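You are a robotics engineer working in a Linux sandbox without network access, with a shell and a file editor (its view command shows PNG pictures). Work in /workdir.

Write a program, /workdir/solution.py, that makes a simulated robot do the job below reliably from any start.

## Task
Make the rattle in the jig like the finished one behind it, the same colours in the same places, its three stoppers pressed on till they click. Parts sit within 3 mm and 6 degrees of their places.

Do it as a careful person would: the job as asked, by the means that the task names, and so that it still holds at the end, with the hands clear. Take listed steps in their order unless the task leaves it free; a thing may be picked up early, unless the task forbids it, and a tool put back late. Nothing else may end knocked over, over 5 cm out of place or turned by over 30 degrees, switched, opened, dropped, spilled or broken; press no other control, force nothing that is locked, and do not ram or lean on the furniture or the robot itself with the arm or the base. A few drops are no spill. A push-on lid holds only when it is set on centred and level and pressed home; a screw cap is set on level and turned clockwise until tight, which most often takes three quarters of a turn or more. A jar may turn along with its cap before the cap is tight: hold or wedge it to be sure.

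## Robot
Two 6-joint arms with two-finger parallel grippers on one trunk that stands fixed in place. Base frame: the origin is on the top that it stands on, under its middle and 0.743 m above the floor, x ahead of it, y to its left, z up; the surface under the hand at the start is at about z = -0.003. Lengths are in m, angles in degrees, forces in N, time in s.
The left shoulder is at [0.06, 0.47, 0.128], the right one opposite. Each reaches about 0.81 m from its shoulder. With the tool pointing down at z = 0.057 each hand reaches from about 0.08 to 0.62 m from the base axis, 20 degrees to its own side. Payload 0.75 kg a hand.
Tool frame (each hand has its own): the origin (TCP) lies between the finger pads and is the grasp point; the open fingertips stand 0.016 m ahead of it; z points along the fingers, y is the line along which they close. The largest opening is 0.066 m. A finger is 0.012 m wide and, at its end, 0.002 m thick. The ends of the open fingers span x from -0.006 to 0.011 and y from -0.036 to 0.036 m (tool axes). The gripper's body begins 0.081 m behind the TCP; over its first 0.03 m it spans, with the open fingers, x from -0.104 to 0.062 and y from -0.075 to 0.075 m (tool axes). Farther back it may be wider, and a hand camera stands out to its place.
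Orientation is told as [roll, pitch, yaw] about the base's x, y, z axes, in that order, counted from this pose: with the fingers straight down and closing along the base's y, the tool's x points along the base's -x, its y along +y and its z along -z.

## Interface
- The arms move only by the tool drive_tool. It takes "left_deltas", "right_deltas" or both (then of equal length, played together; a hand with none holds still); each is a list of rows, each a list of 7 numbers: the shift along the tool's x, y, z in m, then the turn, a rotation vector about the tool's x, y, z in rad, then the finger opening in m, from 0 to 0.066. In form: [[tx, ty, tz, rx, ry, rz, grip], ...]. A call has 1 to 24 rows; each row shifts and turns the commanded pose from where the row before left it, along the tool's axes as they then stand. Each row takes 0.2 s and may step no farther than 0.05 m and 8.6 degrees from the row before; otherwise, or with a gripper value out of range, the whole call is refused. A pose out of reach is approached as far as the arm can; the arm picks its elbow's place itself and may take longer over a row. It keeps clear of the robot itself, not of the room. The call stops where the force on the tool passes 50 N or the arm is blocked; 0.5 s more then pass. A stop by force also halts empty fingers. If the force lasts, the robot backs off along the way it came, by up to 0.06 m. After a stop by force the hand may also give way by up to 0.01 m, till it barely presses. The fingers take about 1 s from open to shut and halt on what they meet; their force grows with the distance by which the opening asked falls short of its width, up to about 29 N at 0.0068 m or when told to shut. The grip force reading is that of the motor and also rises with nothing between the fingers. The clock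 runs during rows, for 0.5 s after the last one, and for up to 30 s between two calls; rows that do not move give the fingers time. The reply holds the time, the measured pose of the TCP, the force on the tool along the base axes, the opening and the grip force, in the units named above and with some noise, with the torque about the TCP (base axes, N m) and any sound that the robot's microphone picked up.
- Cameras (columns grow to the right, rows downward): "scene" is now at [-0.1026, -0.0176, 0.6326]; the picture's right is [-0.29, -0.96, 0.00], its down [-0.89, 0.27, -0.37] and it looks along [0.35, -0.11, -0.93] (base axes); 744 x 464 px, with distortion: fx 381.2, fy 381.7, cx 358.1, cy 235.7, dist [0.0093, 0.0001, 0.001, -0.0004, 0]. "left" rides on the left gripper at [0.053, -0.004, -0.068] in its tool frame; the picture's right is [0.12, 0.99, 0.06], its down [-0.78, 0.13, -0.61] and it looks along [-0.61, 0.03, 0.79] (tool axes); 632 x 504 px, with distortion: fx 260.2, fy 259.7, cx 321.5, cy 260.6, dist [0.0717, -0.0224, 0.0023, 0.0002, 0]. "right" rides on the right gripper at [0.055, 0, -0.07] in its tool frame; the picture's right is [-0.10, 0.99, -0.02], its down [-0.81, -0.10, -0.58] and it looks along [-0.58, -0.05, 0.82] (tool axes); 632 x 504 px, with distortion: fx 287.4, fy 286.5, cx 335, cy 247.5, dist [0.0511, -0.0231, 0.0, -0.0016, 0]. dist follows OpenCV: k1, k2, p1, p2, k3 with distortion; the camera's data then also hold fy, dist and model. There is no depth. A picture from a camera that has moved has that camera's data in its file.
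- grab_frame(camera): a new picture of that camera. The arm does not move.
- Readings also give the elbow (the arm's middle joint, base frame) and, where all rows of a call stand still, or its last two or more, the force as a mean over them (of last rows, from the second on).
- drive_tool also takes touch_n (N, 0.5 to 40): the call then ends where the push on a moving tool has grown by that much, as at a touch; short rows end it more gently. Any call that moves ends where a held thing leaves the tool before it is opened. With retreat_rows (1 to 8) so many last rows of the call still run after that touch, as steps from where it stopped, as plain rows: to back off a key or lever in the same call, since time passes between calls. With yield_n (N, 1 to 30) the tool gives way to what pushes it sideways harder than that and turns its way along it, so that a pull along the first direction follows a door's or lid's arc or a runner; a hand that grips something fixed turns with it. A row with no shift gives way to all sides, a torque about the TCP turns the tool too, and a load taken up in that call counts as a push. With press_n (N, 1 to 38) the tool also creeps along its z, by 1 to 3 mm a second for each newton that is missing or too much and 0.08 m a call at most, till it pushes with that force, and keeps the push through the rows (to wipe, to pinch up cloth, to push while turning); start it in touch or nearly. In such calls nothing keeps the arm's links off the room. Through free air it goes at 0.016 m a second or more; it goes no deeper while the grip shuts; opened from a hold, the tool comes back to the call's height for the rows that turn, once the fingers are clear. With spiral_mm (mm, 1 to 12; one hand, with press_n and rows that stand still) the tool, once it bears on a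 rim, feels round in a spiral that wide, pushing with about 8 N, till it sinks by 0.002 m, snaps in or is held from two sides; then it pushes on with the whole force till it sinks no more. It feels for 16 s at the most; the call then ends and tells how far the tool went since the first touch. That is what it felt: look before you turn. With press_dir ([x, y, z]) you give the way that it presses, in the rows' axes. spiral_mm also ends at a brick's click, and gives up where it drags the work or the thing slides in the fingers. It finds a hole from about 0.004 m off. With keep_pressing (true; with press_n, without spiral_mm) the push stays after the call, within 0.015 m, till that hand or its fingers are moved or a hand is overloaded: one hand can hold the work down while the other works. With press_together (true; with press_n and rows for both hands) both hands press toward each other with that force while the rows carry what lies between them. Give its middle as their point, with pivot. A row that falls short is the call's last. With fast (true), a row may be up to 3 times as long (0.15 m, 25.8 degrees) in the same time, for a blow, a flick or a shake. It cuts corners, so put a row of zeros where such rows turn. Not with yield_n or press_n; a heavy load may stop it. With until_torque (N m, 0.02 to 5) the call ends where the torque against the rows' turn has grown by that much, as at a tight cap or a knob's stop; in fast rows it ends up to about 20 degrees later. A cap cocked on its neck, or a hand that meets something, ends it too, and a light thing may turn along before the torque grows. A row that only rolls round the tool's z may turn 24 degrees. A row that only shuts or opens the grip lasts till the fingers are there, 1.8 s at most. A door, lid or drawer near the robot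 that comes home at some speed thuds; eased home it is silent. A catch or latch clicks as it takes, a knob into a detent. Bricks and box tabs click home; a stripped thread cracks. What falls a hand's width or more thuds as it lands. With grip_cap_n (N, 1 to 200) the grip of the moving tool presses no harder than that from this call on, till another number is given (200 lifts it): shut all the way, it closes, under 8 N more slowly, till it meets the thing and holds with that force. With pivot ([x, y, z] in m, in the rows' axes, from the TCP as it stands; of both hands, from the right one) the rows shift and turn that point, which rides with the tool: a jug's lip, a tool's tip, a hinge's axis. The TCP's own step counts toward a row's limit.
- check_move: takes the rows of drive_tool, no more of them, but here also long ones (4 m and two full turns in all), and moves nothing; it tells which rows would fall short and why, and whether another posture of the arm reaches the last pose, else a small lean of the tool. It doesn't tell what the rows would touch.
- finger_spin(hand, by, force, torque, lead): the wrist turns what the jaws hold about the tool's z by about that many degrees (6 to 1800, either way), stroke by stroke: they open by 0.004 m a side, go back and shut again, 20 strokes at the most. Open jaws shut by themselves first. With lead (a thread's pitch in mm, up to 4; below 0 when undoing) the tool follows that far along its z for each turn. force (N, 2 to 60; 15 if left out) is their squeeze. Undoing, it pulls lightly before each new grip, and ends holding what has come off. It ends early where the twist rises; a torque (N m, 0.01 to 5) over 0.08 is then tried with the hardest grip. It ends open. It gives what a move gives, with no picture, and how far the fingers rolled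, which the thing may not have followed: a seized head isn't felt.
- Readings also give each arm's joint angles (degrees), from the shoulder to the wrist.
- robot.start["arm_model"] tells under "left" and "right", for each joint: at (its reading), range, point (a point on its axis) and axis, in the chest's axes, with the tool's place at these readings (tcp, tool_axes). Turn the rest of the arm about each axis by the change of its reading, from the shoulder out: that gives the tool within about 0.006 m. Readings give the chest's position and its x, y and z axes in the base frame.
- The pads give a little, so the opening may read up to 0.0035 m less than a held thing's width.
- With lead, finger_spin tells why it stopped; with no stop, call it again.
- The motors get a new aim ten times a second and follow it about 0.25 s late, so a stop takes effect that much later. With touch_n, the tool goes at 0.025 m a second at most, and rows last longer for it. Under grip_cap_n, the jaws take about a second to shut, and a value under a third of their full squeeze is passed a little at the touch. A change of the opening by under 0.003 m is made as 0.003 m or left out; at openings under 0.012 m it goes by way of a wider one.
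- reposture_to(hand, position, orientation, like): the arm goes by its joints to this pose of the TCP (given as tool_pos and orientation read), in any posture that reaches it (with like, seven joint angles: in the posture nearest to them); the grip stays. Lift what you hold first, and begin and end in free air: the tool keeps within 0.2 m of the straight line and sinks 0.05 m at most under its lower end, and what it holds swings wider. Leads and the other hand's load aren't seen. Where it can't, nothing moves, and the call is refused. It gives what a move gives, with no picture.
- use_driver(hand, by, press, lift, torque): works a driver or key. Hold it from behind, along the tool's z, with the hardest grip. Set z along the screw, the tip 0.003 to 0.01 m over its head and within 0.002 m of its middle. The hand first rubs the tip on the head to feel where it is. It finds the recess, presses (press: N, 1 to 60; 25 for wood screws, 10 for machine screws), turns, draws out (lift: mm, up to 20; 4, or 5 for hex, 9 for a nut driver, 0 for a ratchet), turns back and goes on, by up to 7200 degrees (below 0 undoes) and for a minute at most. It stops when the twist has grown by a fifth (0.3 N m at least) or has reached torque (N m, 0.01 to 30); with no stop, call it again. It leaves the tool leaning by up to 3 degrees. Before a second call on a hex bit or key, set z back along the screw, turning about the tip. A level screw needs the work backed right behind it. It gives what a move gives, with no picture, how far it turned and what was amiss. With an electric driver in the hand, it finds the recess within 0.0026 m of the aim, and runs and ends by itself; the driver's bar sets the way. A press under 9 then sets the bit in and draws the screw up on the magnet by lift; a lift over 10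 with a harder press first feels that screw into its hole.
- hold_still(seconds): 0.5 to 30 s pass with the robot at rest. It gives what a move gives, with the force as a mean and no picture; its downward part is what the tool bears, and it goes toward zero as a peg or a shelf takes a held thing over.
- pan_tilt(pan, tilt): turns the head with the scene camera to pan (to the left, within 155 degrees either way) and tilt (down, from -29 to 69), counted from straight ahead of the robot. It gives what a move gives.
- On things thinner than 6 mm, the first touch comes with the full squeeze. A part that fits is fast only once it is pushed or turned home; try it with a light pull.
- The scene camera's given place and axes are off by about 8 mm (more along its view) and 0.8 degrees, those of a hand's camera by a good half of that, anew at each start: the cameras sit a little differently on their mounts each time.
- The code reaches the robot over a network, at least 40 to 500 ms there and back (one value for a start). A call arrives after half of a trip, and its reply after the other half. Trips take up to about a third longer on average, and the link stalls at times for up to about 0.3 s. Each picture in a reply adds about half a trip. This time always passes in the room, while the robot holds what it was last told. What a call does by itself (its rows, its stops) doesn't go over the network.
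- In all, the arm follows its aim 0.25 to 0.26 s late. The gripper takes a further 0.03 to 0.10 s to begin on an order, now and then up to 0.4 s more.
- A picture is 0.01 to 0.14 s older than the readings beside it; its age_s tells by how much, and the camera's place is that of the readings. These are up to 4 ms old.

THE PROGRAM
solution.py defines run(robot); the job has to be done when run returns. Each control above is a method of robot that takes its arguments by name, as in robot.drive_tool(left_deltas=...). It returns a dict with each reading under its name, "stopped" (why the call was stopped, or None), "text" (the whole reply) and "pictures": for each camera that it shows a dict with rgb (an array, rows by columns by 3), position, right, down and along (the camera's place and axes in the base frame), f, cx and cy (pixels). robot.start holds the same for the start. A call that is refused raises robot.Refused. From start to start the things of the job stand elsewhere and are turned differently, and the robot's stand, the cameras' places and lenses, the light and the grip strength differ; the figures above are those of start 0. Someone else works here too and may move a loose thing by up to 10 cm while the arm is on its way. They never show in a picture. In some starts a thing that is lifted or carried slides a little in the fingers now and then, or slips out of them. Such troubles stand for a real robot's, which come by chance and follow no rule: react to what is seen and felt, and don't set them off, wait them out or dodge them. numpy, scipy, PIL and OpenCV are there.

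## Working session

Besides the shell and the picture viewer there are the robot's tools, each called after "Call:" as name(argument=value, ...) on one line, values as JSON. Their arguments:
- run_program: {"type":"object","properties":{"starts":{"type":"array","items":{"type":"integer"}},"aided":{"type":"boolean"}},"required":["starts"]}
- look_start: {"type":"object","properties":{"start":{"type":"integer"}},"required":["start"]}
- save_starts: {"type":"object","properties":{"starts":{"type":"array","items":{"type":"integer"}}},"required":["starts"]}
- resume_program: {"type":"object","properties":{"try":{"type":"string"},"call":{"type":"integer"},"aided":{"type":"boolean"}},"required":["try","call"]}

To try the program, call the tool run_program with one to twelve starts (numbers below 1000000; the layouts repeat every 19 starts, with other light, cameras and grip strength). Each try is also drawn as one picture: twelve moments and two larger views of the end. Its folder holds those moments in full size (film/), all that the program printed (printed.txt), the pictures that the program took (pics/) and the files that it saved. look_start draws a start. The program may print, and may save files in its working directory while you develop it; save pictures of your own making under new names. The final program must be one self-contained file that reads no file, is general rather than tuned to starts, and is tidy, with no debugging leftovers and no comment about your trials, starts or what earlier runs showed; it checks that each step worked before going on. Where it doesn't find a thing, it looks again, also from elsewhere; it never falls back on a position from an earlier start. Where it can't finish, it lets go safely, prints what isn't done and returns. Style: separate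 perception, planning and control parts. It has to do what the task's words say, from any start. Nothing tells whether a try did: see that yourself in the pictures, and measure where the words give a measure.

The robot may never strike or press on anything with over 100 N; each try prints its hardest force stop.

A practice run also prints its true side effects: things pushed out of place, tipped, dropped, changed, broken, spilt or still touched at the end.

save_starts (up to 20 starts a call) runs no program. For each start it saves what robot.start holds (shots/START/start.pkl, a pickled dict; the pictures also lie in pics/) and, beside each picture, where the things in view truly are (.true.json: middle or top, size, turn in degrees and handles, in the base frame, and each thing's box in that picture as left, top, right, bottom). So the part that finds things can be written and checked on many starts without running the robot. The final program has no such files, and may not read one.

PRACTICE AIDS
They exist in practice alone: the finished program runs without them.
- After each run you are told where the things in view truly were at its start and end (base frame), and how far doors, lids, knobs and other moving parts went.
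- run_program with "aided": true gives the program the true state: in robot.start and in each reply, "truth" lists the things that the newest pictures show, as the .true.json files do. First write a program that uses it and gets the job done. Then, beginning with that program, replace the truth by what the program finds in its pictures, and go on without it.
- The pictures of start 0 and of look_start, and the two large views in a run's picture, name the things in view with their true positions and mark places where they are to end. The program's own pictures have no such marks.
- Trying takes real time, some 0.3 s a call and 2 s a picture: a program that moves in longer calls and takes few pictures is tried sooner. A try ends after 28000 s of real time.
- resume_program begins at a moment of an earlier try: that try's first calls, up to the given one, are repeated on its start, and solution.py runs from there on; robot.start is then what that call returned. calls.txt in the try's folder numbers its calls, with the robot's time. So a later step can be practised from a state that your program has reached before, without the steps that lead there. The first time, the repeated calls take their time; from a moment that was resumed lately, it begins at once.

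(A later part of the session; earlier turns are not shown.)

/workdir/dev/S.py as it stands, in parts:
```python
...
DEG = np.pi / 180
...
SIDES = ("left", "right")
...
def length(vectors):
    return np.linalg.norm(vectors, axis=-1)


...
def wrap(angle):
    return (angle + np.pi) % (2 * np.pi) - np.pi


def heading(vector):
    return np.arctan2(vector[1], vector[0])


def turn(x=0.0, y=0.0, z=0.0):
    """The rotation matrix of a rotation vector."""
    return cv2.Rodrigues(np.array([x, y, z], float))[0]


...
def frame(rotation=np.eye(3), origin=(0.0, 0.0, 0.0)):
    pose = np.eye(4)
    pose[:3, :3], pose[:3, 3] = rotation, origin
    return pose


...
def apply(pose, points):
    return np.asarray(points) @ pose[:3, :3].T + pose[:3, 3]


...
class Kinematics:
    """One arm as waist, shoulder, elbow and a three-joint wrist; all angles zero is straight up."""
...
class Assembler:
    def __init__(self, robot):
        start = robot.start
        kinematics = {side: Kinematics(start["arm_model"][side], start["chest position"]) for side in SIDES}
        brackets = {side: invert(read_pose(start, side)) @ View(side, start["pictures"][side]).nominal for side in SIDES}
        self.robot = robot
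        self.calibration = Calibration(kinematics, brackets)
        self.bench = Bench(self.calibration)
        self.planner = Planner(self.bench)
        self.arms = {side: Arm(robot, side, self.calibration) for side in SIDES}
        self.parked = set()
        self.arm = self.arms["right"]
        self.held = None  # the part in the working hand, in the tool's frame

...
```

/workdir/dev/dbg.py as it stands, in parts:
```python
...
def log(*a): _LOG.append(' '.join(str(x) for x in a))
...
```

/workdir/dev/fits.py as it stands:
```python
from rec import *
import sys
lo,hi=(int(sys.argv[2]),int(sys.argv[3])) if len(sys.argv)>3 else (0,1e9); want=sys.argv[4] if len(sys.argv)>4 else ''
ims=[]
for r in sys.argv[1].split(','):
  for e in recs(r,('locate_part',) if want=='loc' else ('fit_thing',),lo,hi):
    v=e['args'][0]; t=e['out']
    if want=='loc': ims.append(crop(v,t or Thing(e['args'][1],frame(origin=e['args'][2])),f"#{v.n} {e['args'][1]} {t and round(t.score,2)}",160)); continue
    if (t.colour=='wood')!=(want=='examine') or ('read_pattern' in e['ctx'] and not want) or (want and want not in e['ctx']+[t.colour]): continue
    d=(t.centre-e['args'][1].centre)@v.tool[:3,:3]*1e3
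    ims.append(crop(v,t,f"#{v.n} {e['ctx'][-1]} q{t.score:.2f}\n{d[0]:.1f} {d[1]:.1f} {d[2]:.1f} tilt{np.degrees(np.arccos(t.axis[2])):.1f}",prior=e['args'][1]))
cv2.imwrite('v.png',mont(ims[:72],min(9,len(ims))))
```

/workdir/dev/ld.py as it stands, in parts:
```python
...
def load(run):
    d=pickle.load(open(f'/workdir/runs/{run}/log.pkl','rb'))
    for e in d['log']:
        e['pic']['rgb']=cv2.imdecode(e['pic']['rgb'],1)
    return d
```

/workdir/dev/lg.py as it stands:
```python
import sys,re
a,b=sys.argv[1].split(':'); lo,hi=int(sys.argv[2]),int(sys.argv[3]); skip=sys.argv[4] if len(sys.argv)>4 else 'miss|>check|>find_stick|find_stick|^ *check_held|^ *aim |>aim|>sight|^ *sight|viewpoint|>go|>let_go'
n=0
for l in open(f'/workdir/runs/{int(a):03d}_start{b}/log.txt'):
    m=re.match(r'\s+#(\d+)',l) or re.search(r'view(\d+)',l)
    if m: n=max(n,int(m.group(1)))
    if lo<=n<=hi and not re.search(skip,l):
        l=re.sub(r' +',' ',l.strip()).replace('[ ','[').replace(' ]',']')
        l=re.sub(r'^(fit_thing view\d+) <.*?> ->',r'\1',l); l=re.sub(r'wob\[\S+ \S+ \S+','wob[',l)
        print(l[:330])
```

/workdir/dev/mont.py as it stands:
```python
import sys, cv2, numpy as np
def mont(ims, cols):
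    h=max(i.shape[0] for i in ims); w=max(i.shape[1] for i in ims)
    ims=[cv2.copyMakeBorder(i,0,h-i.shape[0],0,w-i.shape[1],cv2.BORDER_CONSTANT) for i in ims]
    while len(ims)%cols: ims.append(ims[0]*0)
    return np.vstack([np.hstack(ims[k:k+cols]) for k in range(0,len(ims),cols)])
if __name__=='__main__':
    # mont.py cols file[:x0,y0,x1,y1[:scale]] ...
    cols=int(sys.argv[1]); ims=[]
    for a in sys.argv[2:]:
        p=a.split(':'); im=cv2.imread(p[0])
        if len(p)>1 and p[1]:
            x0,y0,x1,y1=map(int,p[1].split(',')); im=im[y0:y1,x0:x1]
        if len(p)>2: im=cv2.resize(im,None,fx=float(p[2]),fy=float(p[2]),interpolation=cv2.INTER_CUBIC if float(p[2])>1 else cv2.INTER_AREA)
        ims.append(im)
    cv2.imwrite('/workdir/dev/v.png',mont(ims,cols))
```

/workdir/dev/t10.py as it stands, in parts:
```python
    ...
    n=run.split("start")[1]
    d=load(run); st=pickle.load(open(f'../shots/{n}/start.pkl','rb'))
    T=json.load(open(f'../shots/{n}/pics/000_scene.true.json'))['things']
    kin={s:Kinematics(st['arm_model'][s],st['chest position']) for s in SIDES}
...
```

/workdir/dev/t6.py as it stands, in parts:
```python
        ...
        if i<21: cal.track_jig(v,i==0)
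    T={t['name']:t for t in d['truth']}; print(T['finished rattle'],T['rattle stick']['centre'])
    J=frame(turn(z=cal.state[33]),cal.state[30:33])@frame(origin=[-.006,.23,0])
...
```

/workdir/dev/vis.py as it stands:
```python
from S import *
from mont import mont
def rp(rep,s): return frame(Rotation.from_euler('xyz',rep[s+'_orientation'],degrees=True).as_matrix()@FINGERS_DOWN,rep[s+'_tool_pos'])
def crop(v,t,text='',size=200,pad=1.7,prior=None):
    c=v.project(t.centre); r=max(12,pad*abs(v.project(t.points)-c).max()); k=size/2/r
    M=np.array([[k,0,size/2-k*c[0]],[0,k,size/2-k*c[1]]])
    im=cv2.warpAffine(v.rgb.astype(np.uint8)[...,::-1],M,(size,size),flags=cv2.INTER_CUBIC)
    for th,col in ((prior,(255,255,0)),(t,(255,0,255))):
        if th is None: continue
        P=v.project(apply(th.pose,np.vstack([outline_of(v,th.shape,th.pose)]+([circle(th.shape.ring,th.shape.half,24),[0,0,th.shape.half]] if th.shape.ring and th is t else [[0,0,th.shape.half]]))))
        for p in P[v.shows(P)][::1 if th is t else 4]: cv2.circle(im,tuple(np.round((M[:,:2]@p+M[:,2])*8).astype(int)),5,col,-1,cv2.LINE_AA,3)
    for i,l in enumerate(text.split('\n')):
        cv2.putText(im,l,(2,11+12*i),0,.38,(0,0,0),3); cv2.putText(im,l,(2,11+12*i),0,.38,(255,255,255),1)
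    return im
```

```bash
cd /workdir/dev && cat > t12.py <<'E'
from vis import *
import pickle,json
np.set_printoptions(linewidth=200,suppress=True,precision=0)
out={}
for n in range(38):
    st=pickle.load(open(f'../shots/{n}/start.pkl','rb'))
    T=json.load(open(f'../shots/{n}/pics/000_scene.true.json'))['things']
    for c in ('left','right'):
        for t in json.load(open(f'../shots/{n}/pics/000_{c}.true.json'))['things']: T.append(t)
    L=out.setdefault(n%19,[])
    for t in T:
        if not any(u['name']==t['name'] and length(np.subtract(u['centre'],t['centre'])[:2])<.01 for u in L): L.append(t)
pickle.dump(out,open('layouts.pkl','wb'))
kin={s:Kinematics(st['arm_model'][s],st['chest position']) for s in SIDES}
print(kin['left'].shoulder*1e3)
for n,L in out.items():
    g=lambda nm:[t for t in L if t['name']==nm]
    if not g('rattle stick'): print(n,'nostick',len(L)); continue
    k=g('rattle stick')[0]; s=k['size'][0]/.27; J=frame(turn(z=k['yaw']*DEG)*s,[*k['centre'][:2],0])
    th=min(SIDES,key=lambda a:length(apply(J,[.044,0,0])-kin[a].shoulder)); gv=[a for a in SIDES if a!=th][0]
    d=lambda a,p:length((p-kin[a].shoulder)[...,:2])*1e3
    ang=lambda a,p:round(wrap(heading(p-kin[a].shoulder)-k['yaw']*DEG)/DEG)
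    H=apply(J,[-.06,0,0]); caps=np.array([t['centre'] for t in L if 'top' in t['name'] and 'board' not in t['name']]); bs=np.array([t['centre'] for t in L if t['name'][-4:] in ('bead','pper')])
    print(n,len(L),'s%.2f'%s,th,'pin1 %.0f handle %.0f @%d | giver handle %.0f @%d'%(d(th,apply(J,[-.021,0,0])),d(th,H),ang(th,H),d(gv,H),ang(gv,H)),'caps',d(gv,caps).min().round(),d(gv,caps).max().round(),'beads',d(th,bs).min().round(),d(th,bs).max().round(),'H',H[:2]*1e3)
E
python3 t12.py
```

```text
[ 60. 470. 128.]
0 16 s1.01 right pin1 452 handle 487 @156 | giver handle 511 @15 caps 205.0 914.0 beads 162.0 479.0 H [228. -13.]
1 16 s0.97 right pin1 415 handle 451 @164 | giver handle 538 @21 caps 231.0 1032.0 beads 174.0 391.0 H [213. -46.]
2 16 s0.96 right pin1 471 handle 503 @151 | giver handle 580 @31 caps 340.0 954.0 beads 183.0 377.0 H [328. -45.]
3 16 s0.97 right pin1 464 handle 496 @149 | giver handle 531 @17 caps 265.0 974.0 beads 199.0 384.0 H [267. -19.]
4 16 s0.95 right pin1 523 handle 557 @159 | giver handle 459 @24 caps 319.0 927.0 beads 164.0 372.0 H [252.  53.]
5 16 s0.99 right pin1 503 handle 533 @141 | giver handle 614 @31 caps 349.0 977.0 beads 237.0 464.0 H [387. -49.]
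6 16 s0.99 right pin1 509 handle 543 @-156 | giver handle 449 @62 caps 466.0 792.0 beads 186.0 379.0 H [219.  50.]
7 16 s1.07 right pin1 525 handle 562 @153 | giver handle 469 @22 caps 143.0 955.0 beads 267.0 502.0 H [270.  51.]
8 16 s0.97 right pin1 486 handle 518 @148 | giver handle 573 @29 caps 418.0 896.0 beads 229.0 536.0 H [336. -32.]
9 16 s0.93 right pin1 497 handle 529 @151 | giver handle 534 @27 caps 302.0 1006.0 beads 220.0 455.0 H [308.  -3.]
10 16 s0.96 left pin1 542 handle 575 @-152 | giver handle 523 @-34 caps 221.0 967.0 beads 290.0 384.0 H [343. -31.]
11 17 s1.01 right pin1 459 handle 494 @153 | giver handle 515 @16 caps 281.0 990.0 beads 256.0 522.0 H [244. -11.]
12 16 s0.93 right pin1 473 handle 502 @145 | giver handle 548 @18 caps 227.0 939.0 beads 289.0 455.0 H [294. -26.]
13 16 s1.03 right pin1 551 handle 588 @156 | giver handle 434 @23 caps 249.0 861.0 beads 206.0 383.0 H [257.  84.]
14 16 s1.02 right pin1 474 handle 508 @150 | giver handle 531 @21 caps 269.0 933.0 beads 236.0 364.0 H [282. -13.]
15 16 s0.93 right pin1 506 handle 540 @158 | giver handle 502 @30 caps 306.0 968.0 beads 197.0 406.0 H [284.  21.]
16 16 s1.06 right pin1 521 handle 558 @154 | giver handle 483 @25 caps 350.0 853.0 beads 144.0 529.0 H [283.  42.]
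17 16 s1.07 right pin1 461 handle 496 @148 | giver handle 546 @19 caps 268.0 1004.0 beads 340.0 444.0 H [284. -28.]
18 16 s0.95 right pin1 481 handle 516 @162 | giver handle 506 @28 caps 389.0 835.0 beads 199.0 424.0 H [260.   6.]
```

```bash
cd /workdir
S='miss|>check|find_stick|^ *check_held|^ *aim |>aim|sight|>let_go|locate|learn|fit_thing'; python3 dev/lg.py 13:6 57 59 "$S"; python3 dev/lg.py 13:6 122 126 "$S" | head -14; echo; python3 dev/lg.py 13:0 146 147 "$S"; echo; python3 dev/lg.py 13:13 172 173 "$S"; echo; python3 dev/lg.py 13:1 262 280 "$S"; cd dev; python3 fits.py 13:1 240 281 white
```

```text
#57 t108 l n3 [298.6 4.1 12.4] [-0.5, 1.7, -130.1] F [-0.6, 0.4, -0.5] w42.3>42.2/0.0 {'grip_cap_n': 200}
#58 t110 l n4 [297.3 5.5 35.2] [-1.4, 2.0, -130.1] F [0.7, 0.1, -7.9] w42.3>42.2/0.1
>find red
>inspect [300.5 0.2 9.9] red
>go [262.7 469.7 219.6]y0t[0. 0.]
#59 t114 l n21 [257.5 473.1 221.4] [-0.1, -0.2, 0.5] F [9.9, -1.8, 4.2] w42.3>42.2/0.0
viewpoint right [264.9 18.4 9.9] -> [276. 40.8 79.5]y63t[0. 0.] 0.0s
>go [276. 40.8 79.5]y63t[0. 0.] 0.066
!! go Mishap('the right arm has no clear way')
>recover red
>inspect [290. 0. 14.1] red
viewpoint right [254.1 17.6 14.1] -> [264.8 40.1 83.7]y64t[0. 0.] 0.0s
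>go [264.8 40.1 83.7]y64t[0. 0.] 0.066
#123 t220 r n18 [-243.2 -46.6 113.9] [4.3, 26.2, 68.0] F [-2.6, 6.4, 6.2] w66.0>66.0/0.0
viewpoint right [325.9 -17.6 14.1] -> [306.9 -1.4 83.7]y-221t[0. 0.] 0.0s
>go [306.9 -1.4 83.7]y-221t[0. 0.] 0.066
!! go Mishap('the right arm has no clear way')
>recover red
#125 t222 r n3 [-243.2 -46.6 113.6] [4.3, 26.2, 68.0] F [-3.2, 7.8, 5.7] w66.0>66.0/0.1 {'grip_cap_n': 200}
#126 t223 r n4 [-243.2 -33.9 140.9] [3.8, 26.9, 65.6] F [10.6, -24.7, -5.7] w66.0>66.0/0.0
>survey
>go [235.5 -368.9 219.6]y30t[0. 0.]
!! go Mishap('the right arm has no clear way')
Traceback (most recent call last):

#146 t295 r n9 [141.5 -36.1 69.] [6.9, 0.5, 80.3] F [-3.5, -13.9, -0.9] w66.0>65.9/0.2
inspect -> <red [110.2 -63.4 1.9] ax[0.6 0.9 57.3] q2.80> 2.7s
find -> <red [110.2 -63.4 1.9] ax[0.6 0.9 57.3] q2.80> 9.0s
>pick <red [110.2 -63.4 1.9] ax[0.6 0.9 57.3] q2.80>
grasp right <red [110.2 -63.4 1.9] ax[0.6 0.9 57.3] q2.80> -> <grasp [112.7 -64.5 13.4]y-23t[0. 0.] w45 c3.2> 0.0s
>go [112.7 -64.5 30.7]y-23t[0. 0.] 0.04493
!! go Mishap('the right arm has no clear way')
>recover red

#172 t295 r n4 [189.1 2.8 32.6] [-4.0, -0.2, 47.4] F [0.8, 1.3, -7.4] w24.7>31.9/9.9
held <red [2.4 0.1 13.3] ax[-1.8 -0. -57.3] q1.00>
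>thread 0
carry right [2.4 0.1 13.3]y44t[-1.9 -0.] -> None 0.0s
>go None
!! go Mishap('the right arm has no clear way')
>recover red

#262 t450 r n6 [216. -281.5 37.4] [0.6, -22.8, 62.8] F [0.7, -1.1, 6.4] w24.7>25.0/0.1 {'stops so far': '1, the hardest at 55 N'}
#264 t451 r n1 [219.1 -282.9 30.] [0.4, -22.2, 62.6] F [0.2, 0.8, 6.7] w24.7>25.0/0.0 {'stops so far': '1, the hardest at 55 N'}
#265 t452 r n1 [219.5 -284.6 27.2] [0.4, -21.8, 62.1] F [-0.3, -3.4, 3.4] w24.7>25.0/0.0 {'stops so far': '1, the hardest at 55 N'}
#266 t453 r n1 [220.7 -282.4 35.2] [-0.5, -23.4, 63.1] F [7.4, 8.6, -4.8] w24.7>25.0/0.1 {'stops so far': '1, the hardest at 55 N'}
#267 t454 r n1 [218.9 -285.1 28.2] [0.3, -21.9, 62.5] F [0.3, 0.8, 6.0] w24.7>25.0/0.0 {'stops so far': '1, the hardest at 55 N'}
#268 t455 r n1 [219. -285.4 27.8] [0.4, -21.9, 62.4] F [-1.9, -0.6, 4.6] w24.7>25.0/0.0 {'stops so far': '1, the hardest at 55 N'}
#269 t456 r n1 [220. -281.4 33.4] [-0.2, -23.3, 62.3] F [6.5, 4.1, -4.3] w24.7>25.0/0.1 {'stops so far': '1, the hardest at 55 N'}
#270 t456 r n1 [218.8 -284.8 27.] [0.5, -22.1, 62.3] F [0.0, 1.4, 5.7] w24.7>25.0/0.1 {'stops so far': '1, the hardest at 55 N'}
#271 t457 r n1 [220.2 -284.6 32.8] [-0.1, -22.6, 62.4] F [0.0, 2.1, -9.3] w24.7>25.0/0.1 {'stops so far': '1, the hardest at 55 N'}
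#272 t459 r n5 [219.6 -283.1 13.8] [0.5, -21.9, 62.7] F [-1.1, -4.8, 16.7] w24.7>25.0/0.1 {'stops so far': '1, the hardest at 55 N'}
#273 t460 r n1 [220.3 -283.4 18.1] [-0.1, -23.0, 62.5] F [7.7, 6.4, -2.4] w24.7>25.0/0.1 {'stops so far': '1, the hardest at 55 N'}
#274 t460 r n1 [219.3 -284.4 13.8] [0.1, -22.4, 62.6] F [-2.3, -4.7, 10.6] w24.7>25.0/0.1 {'stops so far': '1, the hardest at 55 N'}
#275 t461 r n1 [220.2 -284.3 16.8] [-0.2, -22.4, 61.8] F [0.2, 1.2, -10.1] w24.7>25.0/0.1 {'stops so far': '1, the hardest at 55 N'}
#277 t463 r n3 [220.1 -284.1 17.4] [-0.1, -22.4, 61.9] F [-1.0, 0.0, 0.1] w9.7>15.5/19.0 {'grip_cap_n': 20} {'stops so far': '1, the hardest at 55 N'}
#278 t465 r n3 [220.1 -284.1 17.4] [-0.1, -22.5, 61.9] F [-1.3, 0.4, -0.1] w9.7>15.5/18.0 {'grip_cap_n': 20} {'stops so far': '1, the hardest at 55 N'}
#279 t466 r n4 [221.1 -285.7 45.5] [-0.4, -22.4, 62.2] F [-0.7, 1.9, -11.1] w9.7>15.5/18.4 {'stops so far': '1, the hardest at 55 N'}
held <white [4. 0.1 13.2] ax[-54.1 0.6 18.8] q1.00>
>set_down
carry right [4. 0.1 13.2]y-1t[-52.4 0.6] -> None 0.0s
carry right [4. 0.1 13.2]y-1t[-52.4 0.6] -> None 0.0s
carry right [4. 0.1 13.2]y-1t[-52.4 0.6] -> None 0.0s
carry right [4. 0.1 13.2]y-1t[-52.4 0.6] -> None 0.0s
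carry right [4. 0.1 13.2]y-1t[-52.4 0.6] -> None 0.0s
carry right [4. 0.1 13.2]y-1t[-52.4 0.6] -> None 0.0s
carry right [4. 0.1 13.2]y-1t[-52.4 0.6] -> None 0.0s
carry right [4. 0.1 13.2]y-1t[-52.4 0.6] -> None 0.0s
carry right [4. 0.1 13.2]y-1t[-52.4 0.6] -> None 0.0s
carry right [4. 0.1 13.2]y-1t[-52.4 0.6] -> None 0.0s
carry right [4. 0.1 13.2]y-1t[-52.4 0.6] -> None 0.0s
carry right [4. 0.1 13.2]y-1t[-52.4 0.6] -> None 0.0s
carry right [4. 0.1 13.2]y-1t[-52.4 0.6] -> None 0.0s
carry right [4. 0.1 13.2]y-1t[-52.4 0.6] -> None 0.0s
carry right [4. 0.1 13.2]y-1t[-52.4 0.6] -> None 0.0s
carry right [4. 0.1 13.2]y-1t[-52.4 0.6] -> None 0.0s
carry right [4. 0.1 13.2]y-1t[-52.4 0.6] -> None 0.0s
carry right [4. 0.1 13.2]y-1t[-52.4 0.6] -> None 0.0s
carry right [4. 0.1 13.2]y-1t[-52.4 0.6] -> None 0.0s
carry right [4. 0.1 13.2]y-1t[-52.4 0.6] -> None 0.0s
carry right [4. 0.1 13.2]y-1t[-52.4 0.6] -> None 0.0s
carry right [4. 0.1 13.2]y-1t[-52.4 0.6] -> None 0.0s
carry right [4. 0.1 13.2]y-1t[-52.4 0.6] -> None 0.0s
carry right [4. 0.1 13.2]y-1t[-52.4 0.6] -> None 0.0s
carry right [4. 0.1 13.2]y-1t[-52.4 0.6] -> None 0.0s
carry right [4. 0.1 13.2]y-1t[-52.4 0.6] -> None 0.0s
carry right [4. 0.1 13.2]y-1t[-52.4 0.6] -> None 0.0s
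carry right [4. 0.1 13.2]y-1t[-52.4 0.6] -> None 0.0s
carry right [4. 0.1 13.2]y-1t[-52.4 0.6] -> None 0.0s
carry right [4. 0.1 13.2]y-1t[-52.4 0.6] -> None 0.0s
carry right [4. 0.1 13.2]y-1t[-52.4 0.6] -> None 0.0s
carry right [4. 0.1 13.2]y-1t[-52.4 0.6] -> None 0.0s
carry right [4. 0.1 13.2]y-1t[-52.4 0.6] -> None 0.0s
carry right [4. 0.1 13.2]y-1t[-52.4 0.6] -> None 0.0s
carry right [4. 0.1 13.2]y-1t[-52.4 0.6] -> None 0.0s
carry right [4. 0.1 13.2]y-1t[-52.4 0.6] -> None 0.0s
carry right [4. 0.1 13.2]y-1t[-52.4 0.6] -> None 0.0s
carry right [4. 0.1 13.2]y-1t[-52.4 0.6] -> None 0.0s
carry right [4. 0.1 13.2]y-1t[-52.4 0.6] -> None 0.0s
carry right [4. 0.1 13.2]y-1t[-52.4 0.6] -> None 0.0s
carry right [4. 0.1 13.2]y-1t[-52.4 0.6] -> None 0.0s
carry right [4. 0.1 13.2]y-1t[-52.4 0.6] -> None 0.0s
carry right [4. 0.1 13.2]y-1t[-52.4 0.6] -> None 0.0s
carry right [4. 0.1 13.2]y-1t[-52.4 0.6] -> None 0.0s
carry right [4. 0.1 13.2]y-1t[-52.4 0.6] -> None 0.0s
carry right [4. 0.1 13.2]y-1t[-52.4 0.6] -> None 0.0s
carry right [4. 0.1 13.2]y-1t[-52.4 0.6] -> None 0.0s
carry right [4. 0.1 13.2]y-1t[-52.4 0.6] -> None 0.0s
carry right [4. 0.1 13.2]y-1t[-52.4 0.6] -> None 0.0s
carry right [4. 0.1 13.2]y-1t[-52.4 0.6] -> None 0.0s
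carry right [4. 0.1 13.2]y-1t[-52.4 0.6] -> None 0.0s
carry right [4. 0.1 13.2]y-1t[-52.4 0.6] -> None 0.0s
carry right [4. 0.1 13.2]y-1t[-52.4 0.6] -> None 0.0s
carry right [4. 0.1 13.2]y-1t[-52.4 0.6] -> None 0.0s
carry right [4. 0.1 13.2]y-1t[-52.4 0.6] -> None 0.0s
carry right [4. 0.1 13.2]y-1t[-52.4 0.6] -> None 0.0s
carry right [4. 0.1 13.2]y-1t[-52.4 0.6] -> None 0.0s
carry right [4. 0.1 13.2]y-1t[-52.4 0.6] -> None 0.0s
carry right [4. 0.1 13.2]y-1t[-52.4 0.6] -> None 0.0s
carry right [4. 0.1 13.2]y-1t[-52.4 0.6] -> None 0.0s
carry right [4. 0.1 13.2]y-1t[-52.4 0.6] -> None 0.0s
carry right [4. 0.1 13.2]y-1t[-52.4 0.6] -> None 0.0s
carry right [4. 0.1 13.2]y-1t[-52.4 0.6] -> None 0.0s
carry right [4. 0.1 13.2]y-1t[-52.4 0.6] -> None 0.0s
carry right [4. 0.1 13.2]y-1t[-52.4 0.6] -> None 0.0s
carry right [4. 0.1 13.2]y-1t[-52.4 0.6] -> None 0.0s
carry right [4. 0.1 13.2]y-1t[-52.4 0.6] -> None 0.0s
carry right [4. 0.1 13.2]y-1t[-52.4 0.6] -> None 0.0s
carry right [4. 0.1 13.2]y-1t[-52.4 0.6] -> None 0.0s
carry right [4. 0.1 13.2]y-1t[-52.4 0.6] -> None 0.0s
carry right [4. 0.1 13.2]y-1t[-52.4 0.6] -> None 0.0s
carry right [4. 0.1 13.2]y-1t[-52.4 0.6] -> None 0.0s
carry right [4. 0.1 13.2]y-1t[-52.4 0.6] -> None 0.0s
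carry right [4. 0.1 13.2]y-1t[-52.4 0.6] -> None 0.0s
carry right [4. 0.1 13.2]y-1t[-52.4 0.6] -> None 0.0s
carry right [4. 0.1 13.2]y-1t[-52.4 0.6] -> None 0.0s
carry right [4. 0.1 13.2]y-1t[-52.4 0.6] -> None 0.0s
carry right [4. 0.1 13.2]y-1t[-52.4 0.6] -> None 0.0s
carry right [4. 0.1 13.2]y-1t[-52.4 0.6] -> None 0.0s
carry right [4. 0.1 13.2]y-1t[-52.4 0.6] -> None 0.0s
carry right [4. 0.1 13.2]y-1t[-52.4 0.6] -> None 0.0s
carry right [4. 0.1 13.2]y-1t[-52.4 0.6] -> None 0.0s
carry right [4. 0.1 13.2]y-1t[-52.4 0.6] -> None 0.0s
carry right [4. 0.1 13.2]y-1t[-52.4 0.6] -> None 0.0s
carry right [4. 0.1 13.2]y-1t[-52.4 0.6] -> None 0.0s
carry right [4. 0.1 13.2]y-1t[-52.4 0.6] -> None 0.0s
carry right [4. 0.1 13.2]y-1t[-52.4 0.6] -> None 0.0s
carry right [4. 0.1 13.2]y-1t[-52.4 0.6] -> None 0.0s
carry right [4. 0.1 13.2]y-1t[-52.4 0.6] -> None 0.0s
carry right [4. 0.1 13.2]y-1t[-52.4 0.6] -> None 0.0s
carry right [4. 0.1 13.2]y-1t[-52.4 0.6] -> None 0.0s
carry right [4. 0.1 13.2]y-1t[-52.4 0.6] -> None 0.0s
carry right [4. 0.1 13.2]y-1t[-52.4 0.6] -> None 0.0s
carry right [4. 0.1 13.2]y-1t[-52.4 0.6] -> None 0.0s
carry right [4. 0.1 13.2]y-1t[-52.4 0.6] -> None 0.0s
carry right [4. 0.1 13.2]y-1t[-52.4 0.6] -> None 0.0s
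carry right [4. 0.1 13.2]y-1t[-52.4 0.6] -> None 0.0s
carry right [4. 0.1 13.2]y-1t[-52.4 0.6] -> None 0.0s
carry right [4. 0.1 13.2]y-1t[-52.4 0.6] -> None 0.0s
carry right [4. 0.1 13.2]y-1t[-52.4 0.6] -> None 0.0s
!! set_down Mishap('there is no room to set the part down')
>recover white
```

View /workdir/dev/v.png

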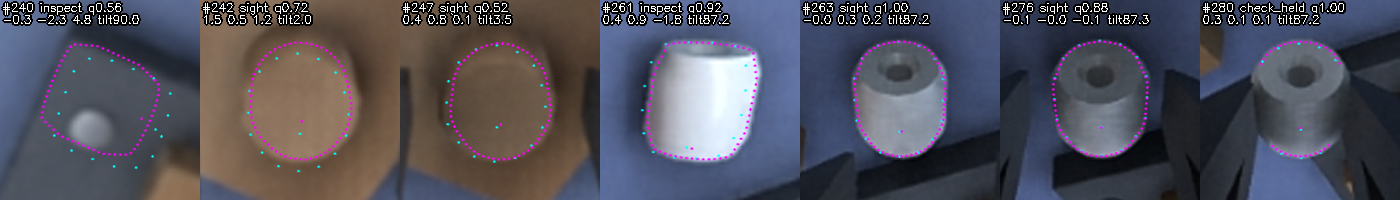

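```bash
cd /workdir && sed -i "s/        print(l\[:330\])/        l=re.sub(r\" \\\\{'stops so far.*?\\\\}\",'',l)\n        if l!=globals().get('last'): print(l[:330])\n        last=l/" dev/lg.py; grep -E '^ +#(11[0-9]|12[0-3]) .* r ' -A1 runs/013_start6/log.txt | grep -v '^--' | cut -c1-260 | sed 's/  */ /g'; grep -c 'out of reach' runs/013*/log.txt; cat > dev/t13.py <<'E'
import re,glob,sys,numpy as np
np.set_printoptions(linewidth=200,suppress=True,precision=2)
P=np.array([0.12, 1.0, 0.3, 0.1, 0.12, 0.1])
for f in sorted(glob.glob('/workdir/runs/01[234]_*/log.txt')):
    L=open(f).read().split('\n'); last={}; R=[]
    for a,b in zip(L,L[1:]):
        m=re.match(r'\s+#\d+ t\d+ (\w) n(\d+) \[(.*?)\].*F \[(.*?)\]',a)
        if m and 'miss' in b:
            v=[np.array(x.split(),float) for x in re.findall(r'\[(.*?)\]',b)]; p=np.array(m[3].split(),float); r=np.hypot(p[0]-60,p[1]-(470 if m[1]=='l' else -470))
            if m[1] in last and int(m[2])<=4 and last[m[1]][1][2]>25 and p[2]>25 and np.linalg.norm(p-last[m[1]][1])<45:
                for j in range(6):
                    if v[2][j]*last[m[1]][0][j]<-.95: R.append((j,r,P[j]-v[1][j]/10*v[2][j]/2,m[1]=='l'))
            last[m[1]]=(v[2],p)
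    R=np.array(R); print(f.split('/')[-2],end=' ')
    for j in range(6):
        q=R[R[:,0]==j]
        print(f'| j{j}',*[f'{np.median(q[k,2]):.2f}' if k.sum()>1 else ' -- ' for k in ([(q[:,1]>lo)&(q[:,1]<=hi) for lo,hi in ((0,280),(280,380),(380,480),(480,700))] if j in (0,1,2) else [q[:,1]>0])],end=' ')
    print()
E
python3 dev/t13.py
```

```text
 #111 t195 r n15 [ 137.6 -471.8 159.3] [-3.5, -20.2, 18.3] F [4.3, -4.0, 7.5] w66.0>66.0/0.1 {'right hand out of reach, approached as far as the arm can': "row 11 (row 11: the arm would meet the robot's body; short by 0.006 m and 5.0 degrees)"}
 miss [-25.6 23. 17.2] dq*10 [ -943.3 53.7 -71. 443.9 67.6 -1095.1] lag [ 1. -1. 1. -1. -1. 1.]
 #113 t198 r n3 [ 137.6 -473. 159.1] [-3.6, -20.3, 18.1] F [5.0, -4.9, 7.9] w66.0>66.0/0.1 {'grip_cap_n': 200} 
 #114 t199 r n4 [ 140.3 -472.5 184.2] [-3.5, -18.9, 15.1] F [-8.1, 2.4, -9.8] w66.0>66.0/0.0 
 miss [ 6.1 1.7 -3.6] dq*10 [308.5 1.8 6.5 -91.9 -79.4 307.6] lag [ 1. 1. -1. 1. 1. 1.]
 #115 t202 r n13 [ 74.8 -283.1 276.6] [-1.3, -26.9, 37.2] F [4.3, -5.1, -10.4] w66.0>66.0/0.1 
 miss [-161.7 93.4 59.7] dq*10 [ 843. -96.7 -10.9 -277.2 31.8 754. ] lag [ 1. 1. -1. 1. 1. 1.]
 #118 t210 r n22 [ 130.7 -459.1 143.9] [-12.4, 9.7, -11.8] F [6.9, 5.4, 4.0] w66.0>66.0/0.2 {'right hand out of reach, approached as far as the arm can': "row 19 (row 19: the arm would meet the robot's body; short by 0.005 m and 2.0 degrees)"}
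 miss [-29.7 -11.6 -6.5] dq*10 [114.8 32.8 12.1 -60.3 87.9 28.6] lag [-1. -0.4 1. 1. -1. -1. ]
 #120 t214 r n24 [ 73.6 -420.3 165. ] [-7.8, -8.8, -14.4] F [4.1, -4.8, -1.1] w66.0>66.0/0.0 {'right hand out of reach, approached as far as the arm can': "row 17 (row 17: the arm would meet the robot's body; short by 0.003 m and 1.0 degrees)"}
 #121 t215 r n10 [ 73.5 -420.3 165. ] [-7.8, -8.8, -14.4] F [4.0, -4.5, -0.7] w66.0>66.0/0.0 {'right hand out of reach, approached as far as the arm can': "row 1 (row 1: the arm would meet the robot's body; short by 0.003 m and 1.0 degrees)"}
 miss [22.7 48.9 11.6] dq*10 [-492.3 -155.6 -46.2 -57.2 -110.9 -543.8] lag [ 1. 1. 1. 1. -1. 1.]
 #123 t220 r n18 [-243.2 -46.6 113.9] [4.3, 26.2, 68.0] F [-2.6, 6.4, 6.2] w66.0>66.0/0.0 
 miss [-512.1 -82.7 26.2] dq*10 [495.7 39.8 -88.9 220.8 165.3 515.4] lag [-1. 1. 1. 1. -1. -1.]
runs/013_start0/log.txt:0
runs/013_start1/log.txt:0
runs/013_start10/log.txt:0
runs/013_start13/log.txt:0
runs/013_start14/log.txt:0
runs/013_start6/log.txt:4
012_start14 | j0  --  0.19 0.10  --  | j1 0.56 0.94 1.05  --  | j2 0.41 0.27 0.33  --  | j3 0.10 | j4 0.20 | j5 0.09 
012_start3 | j0  --  0.10 0.13  --  | j1  --  0.88 1.06  --  | j2  --  0.34 0.42  --  | j3 0.11 | j4 0.16 | j5 0.11 
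012_start7 | j0  --   --  0.10 0.15 | j1  --   --  1.04 1.27 | j2  --   --  0.48 0.17 | j3 0.13 | j4 0.21 | j5 0.11 
013_start0 | j0  --   --  0.13  --  | j1  --   --  1.01  --  | j2  --   --   --   --  | j3 0.16 | j4 0.21 | j5 0.16 
013_start1 | j0 0.04 0.12 0.16  --  | j1 0.66 0.76  --   --  | j2  --  0.48 0.30  --  | j3 0.10 | j4 0.26 | j5 0.14 
013_start10 | j0 0.20 0.15  --  0.18 | j1 0.77 0.81 0.92 1.17 | j2 0.49 0.40 0.31 0.32 | j3 0.12 | j4 0.18 | j5 0.17 
013_start13 | j0  --  0.14 0.12 0.14 | j1  --  0.78 1.09 1.16 | j2  --  0.33 0.33 0.37 | j3 0.10 | j4 0.20 | j5 0.09 
013_start14 | j0  --   --   --   --  | j1  --   --   --   --  | j2  --   --  0.39  --  | j3 0.08 | j4 0.11 | j5 0.17 
013_start6 | j0  --   --  0.15  --  | j1  --   --  1.22  --  | j2 0.55  --   --   --  | j3 0.14 | j4 0.16 | j5 -0.04 
014_start14 | j0  --   --   --   --  | j1  --   --  0.90  --  | j2  --   --   --  0.75 | j3 0.12 | j4 0.10 | j5 0.18 
```

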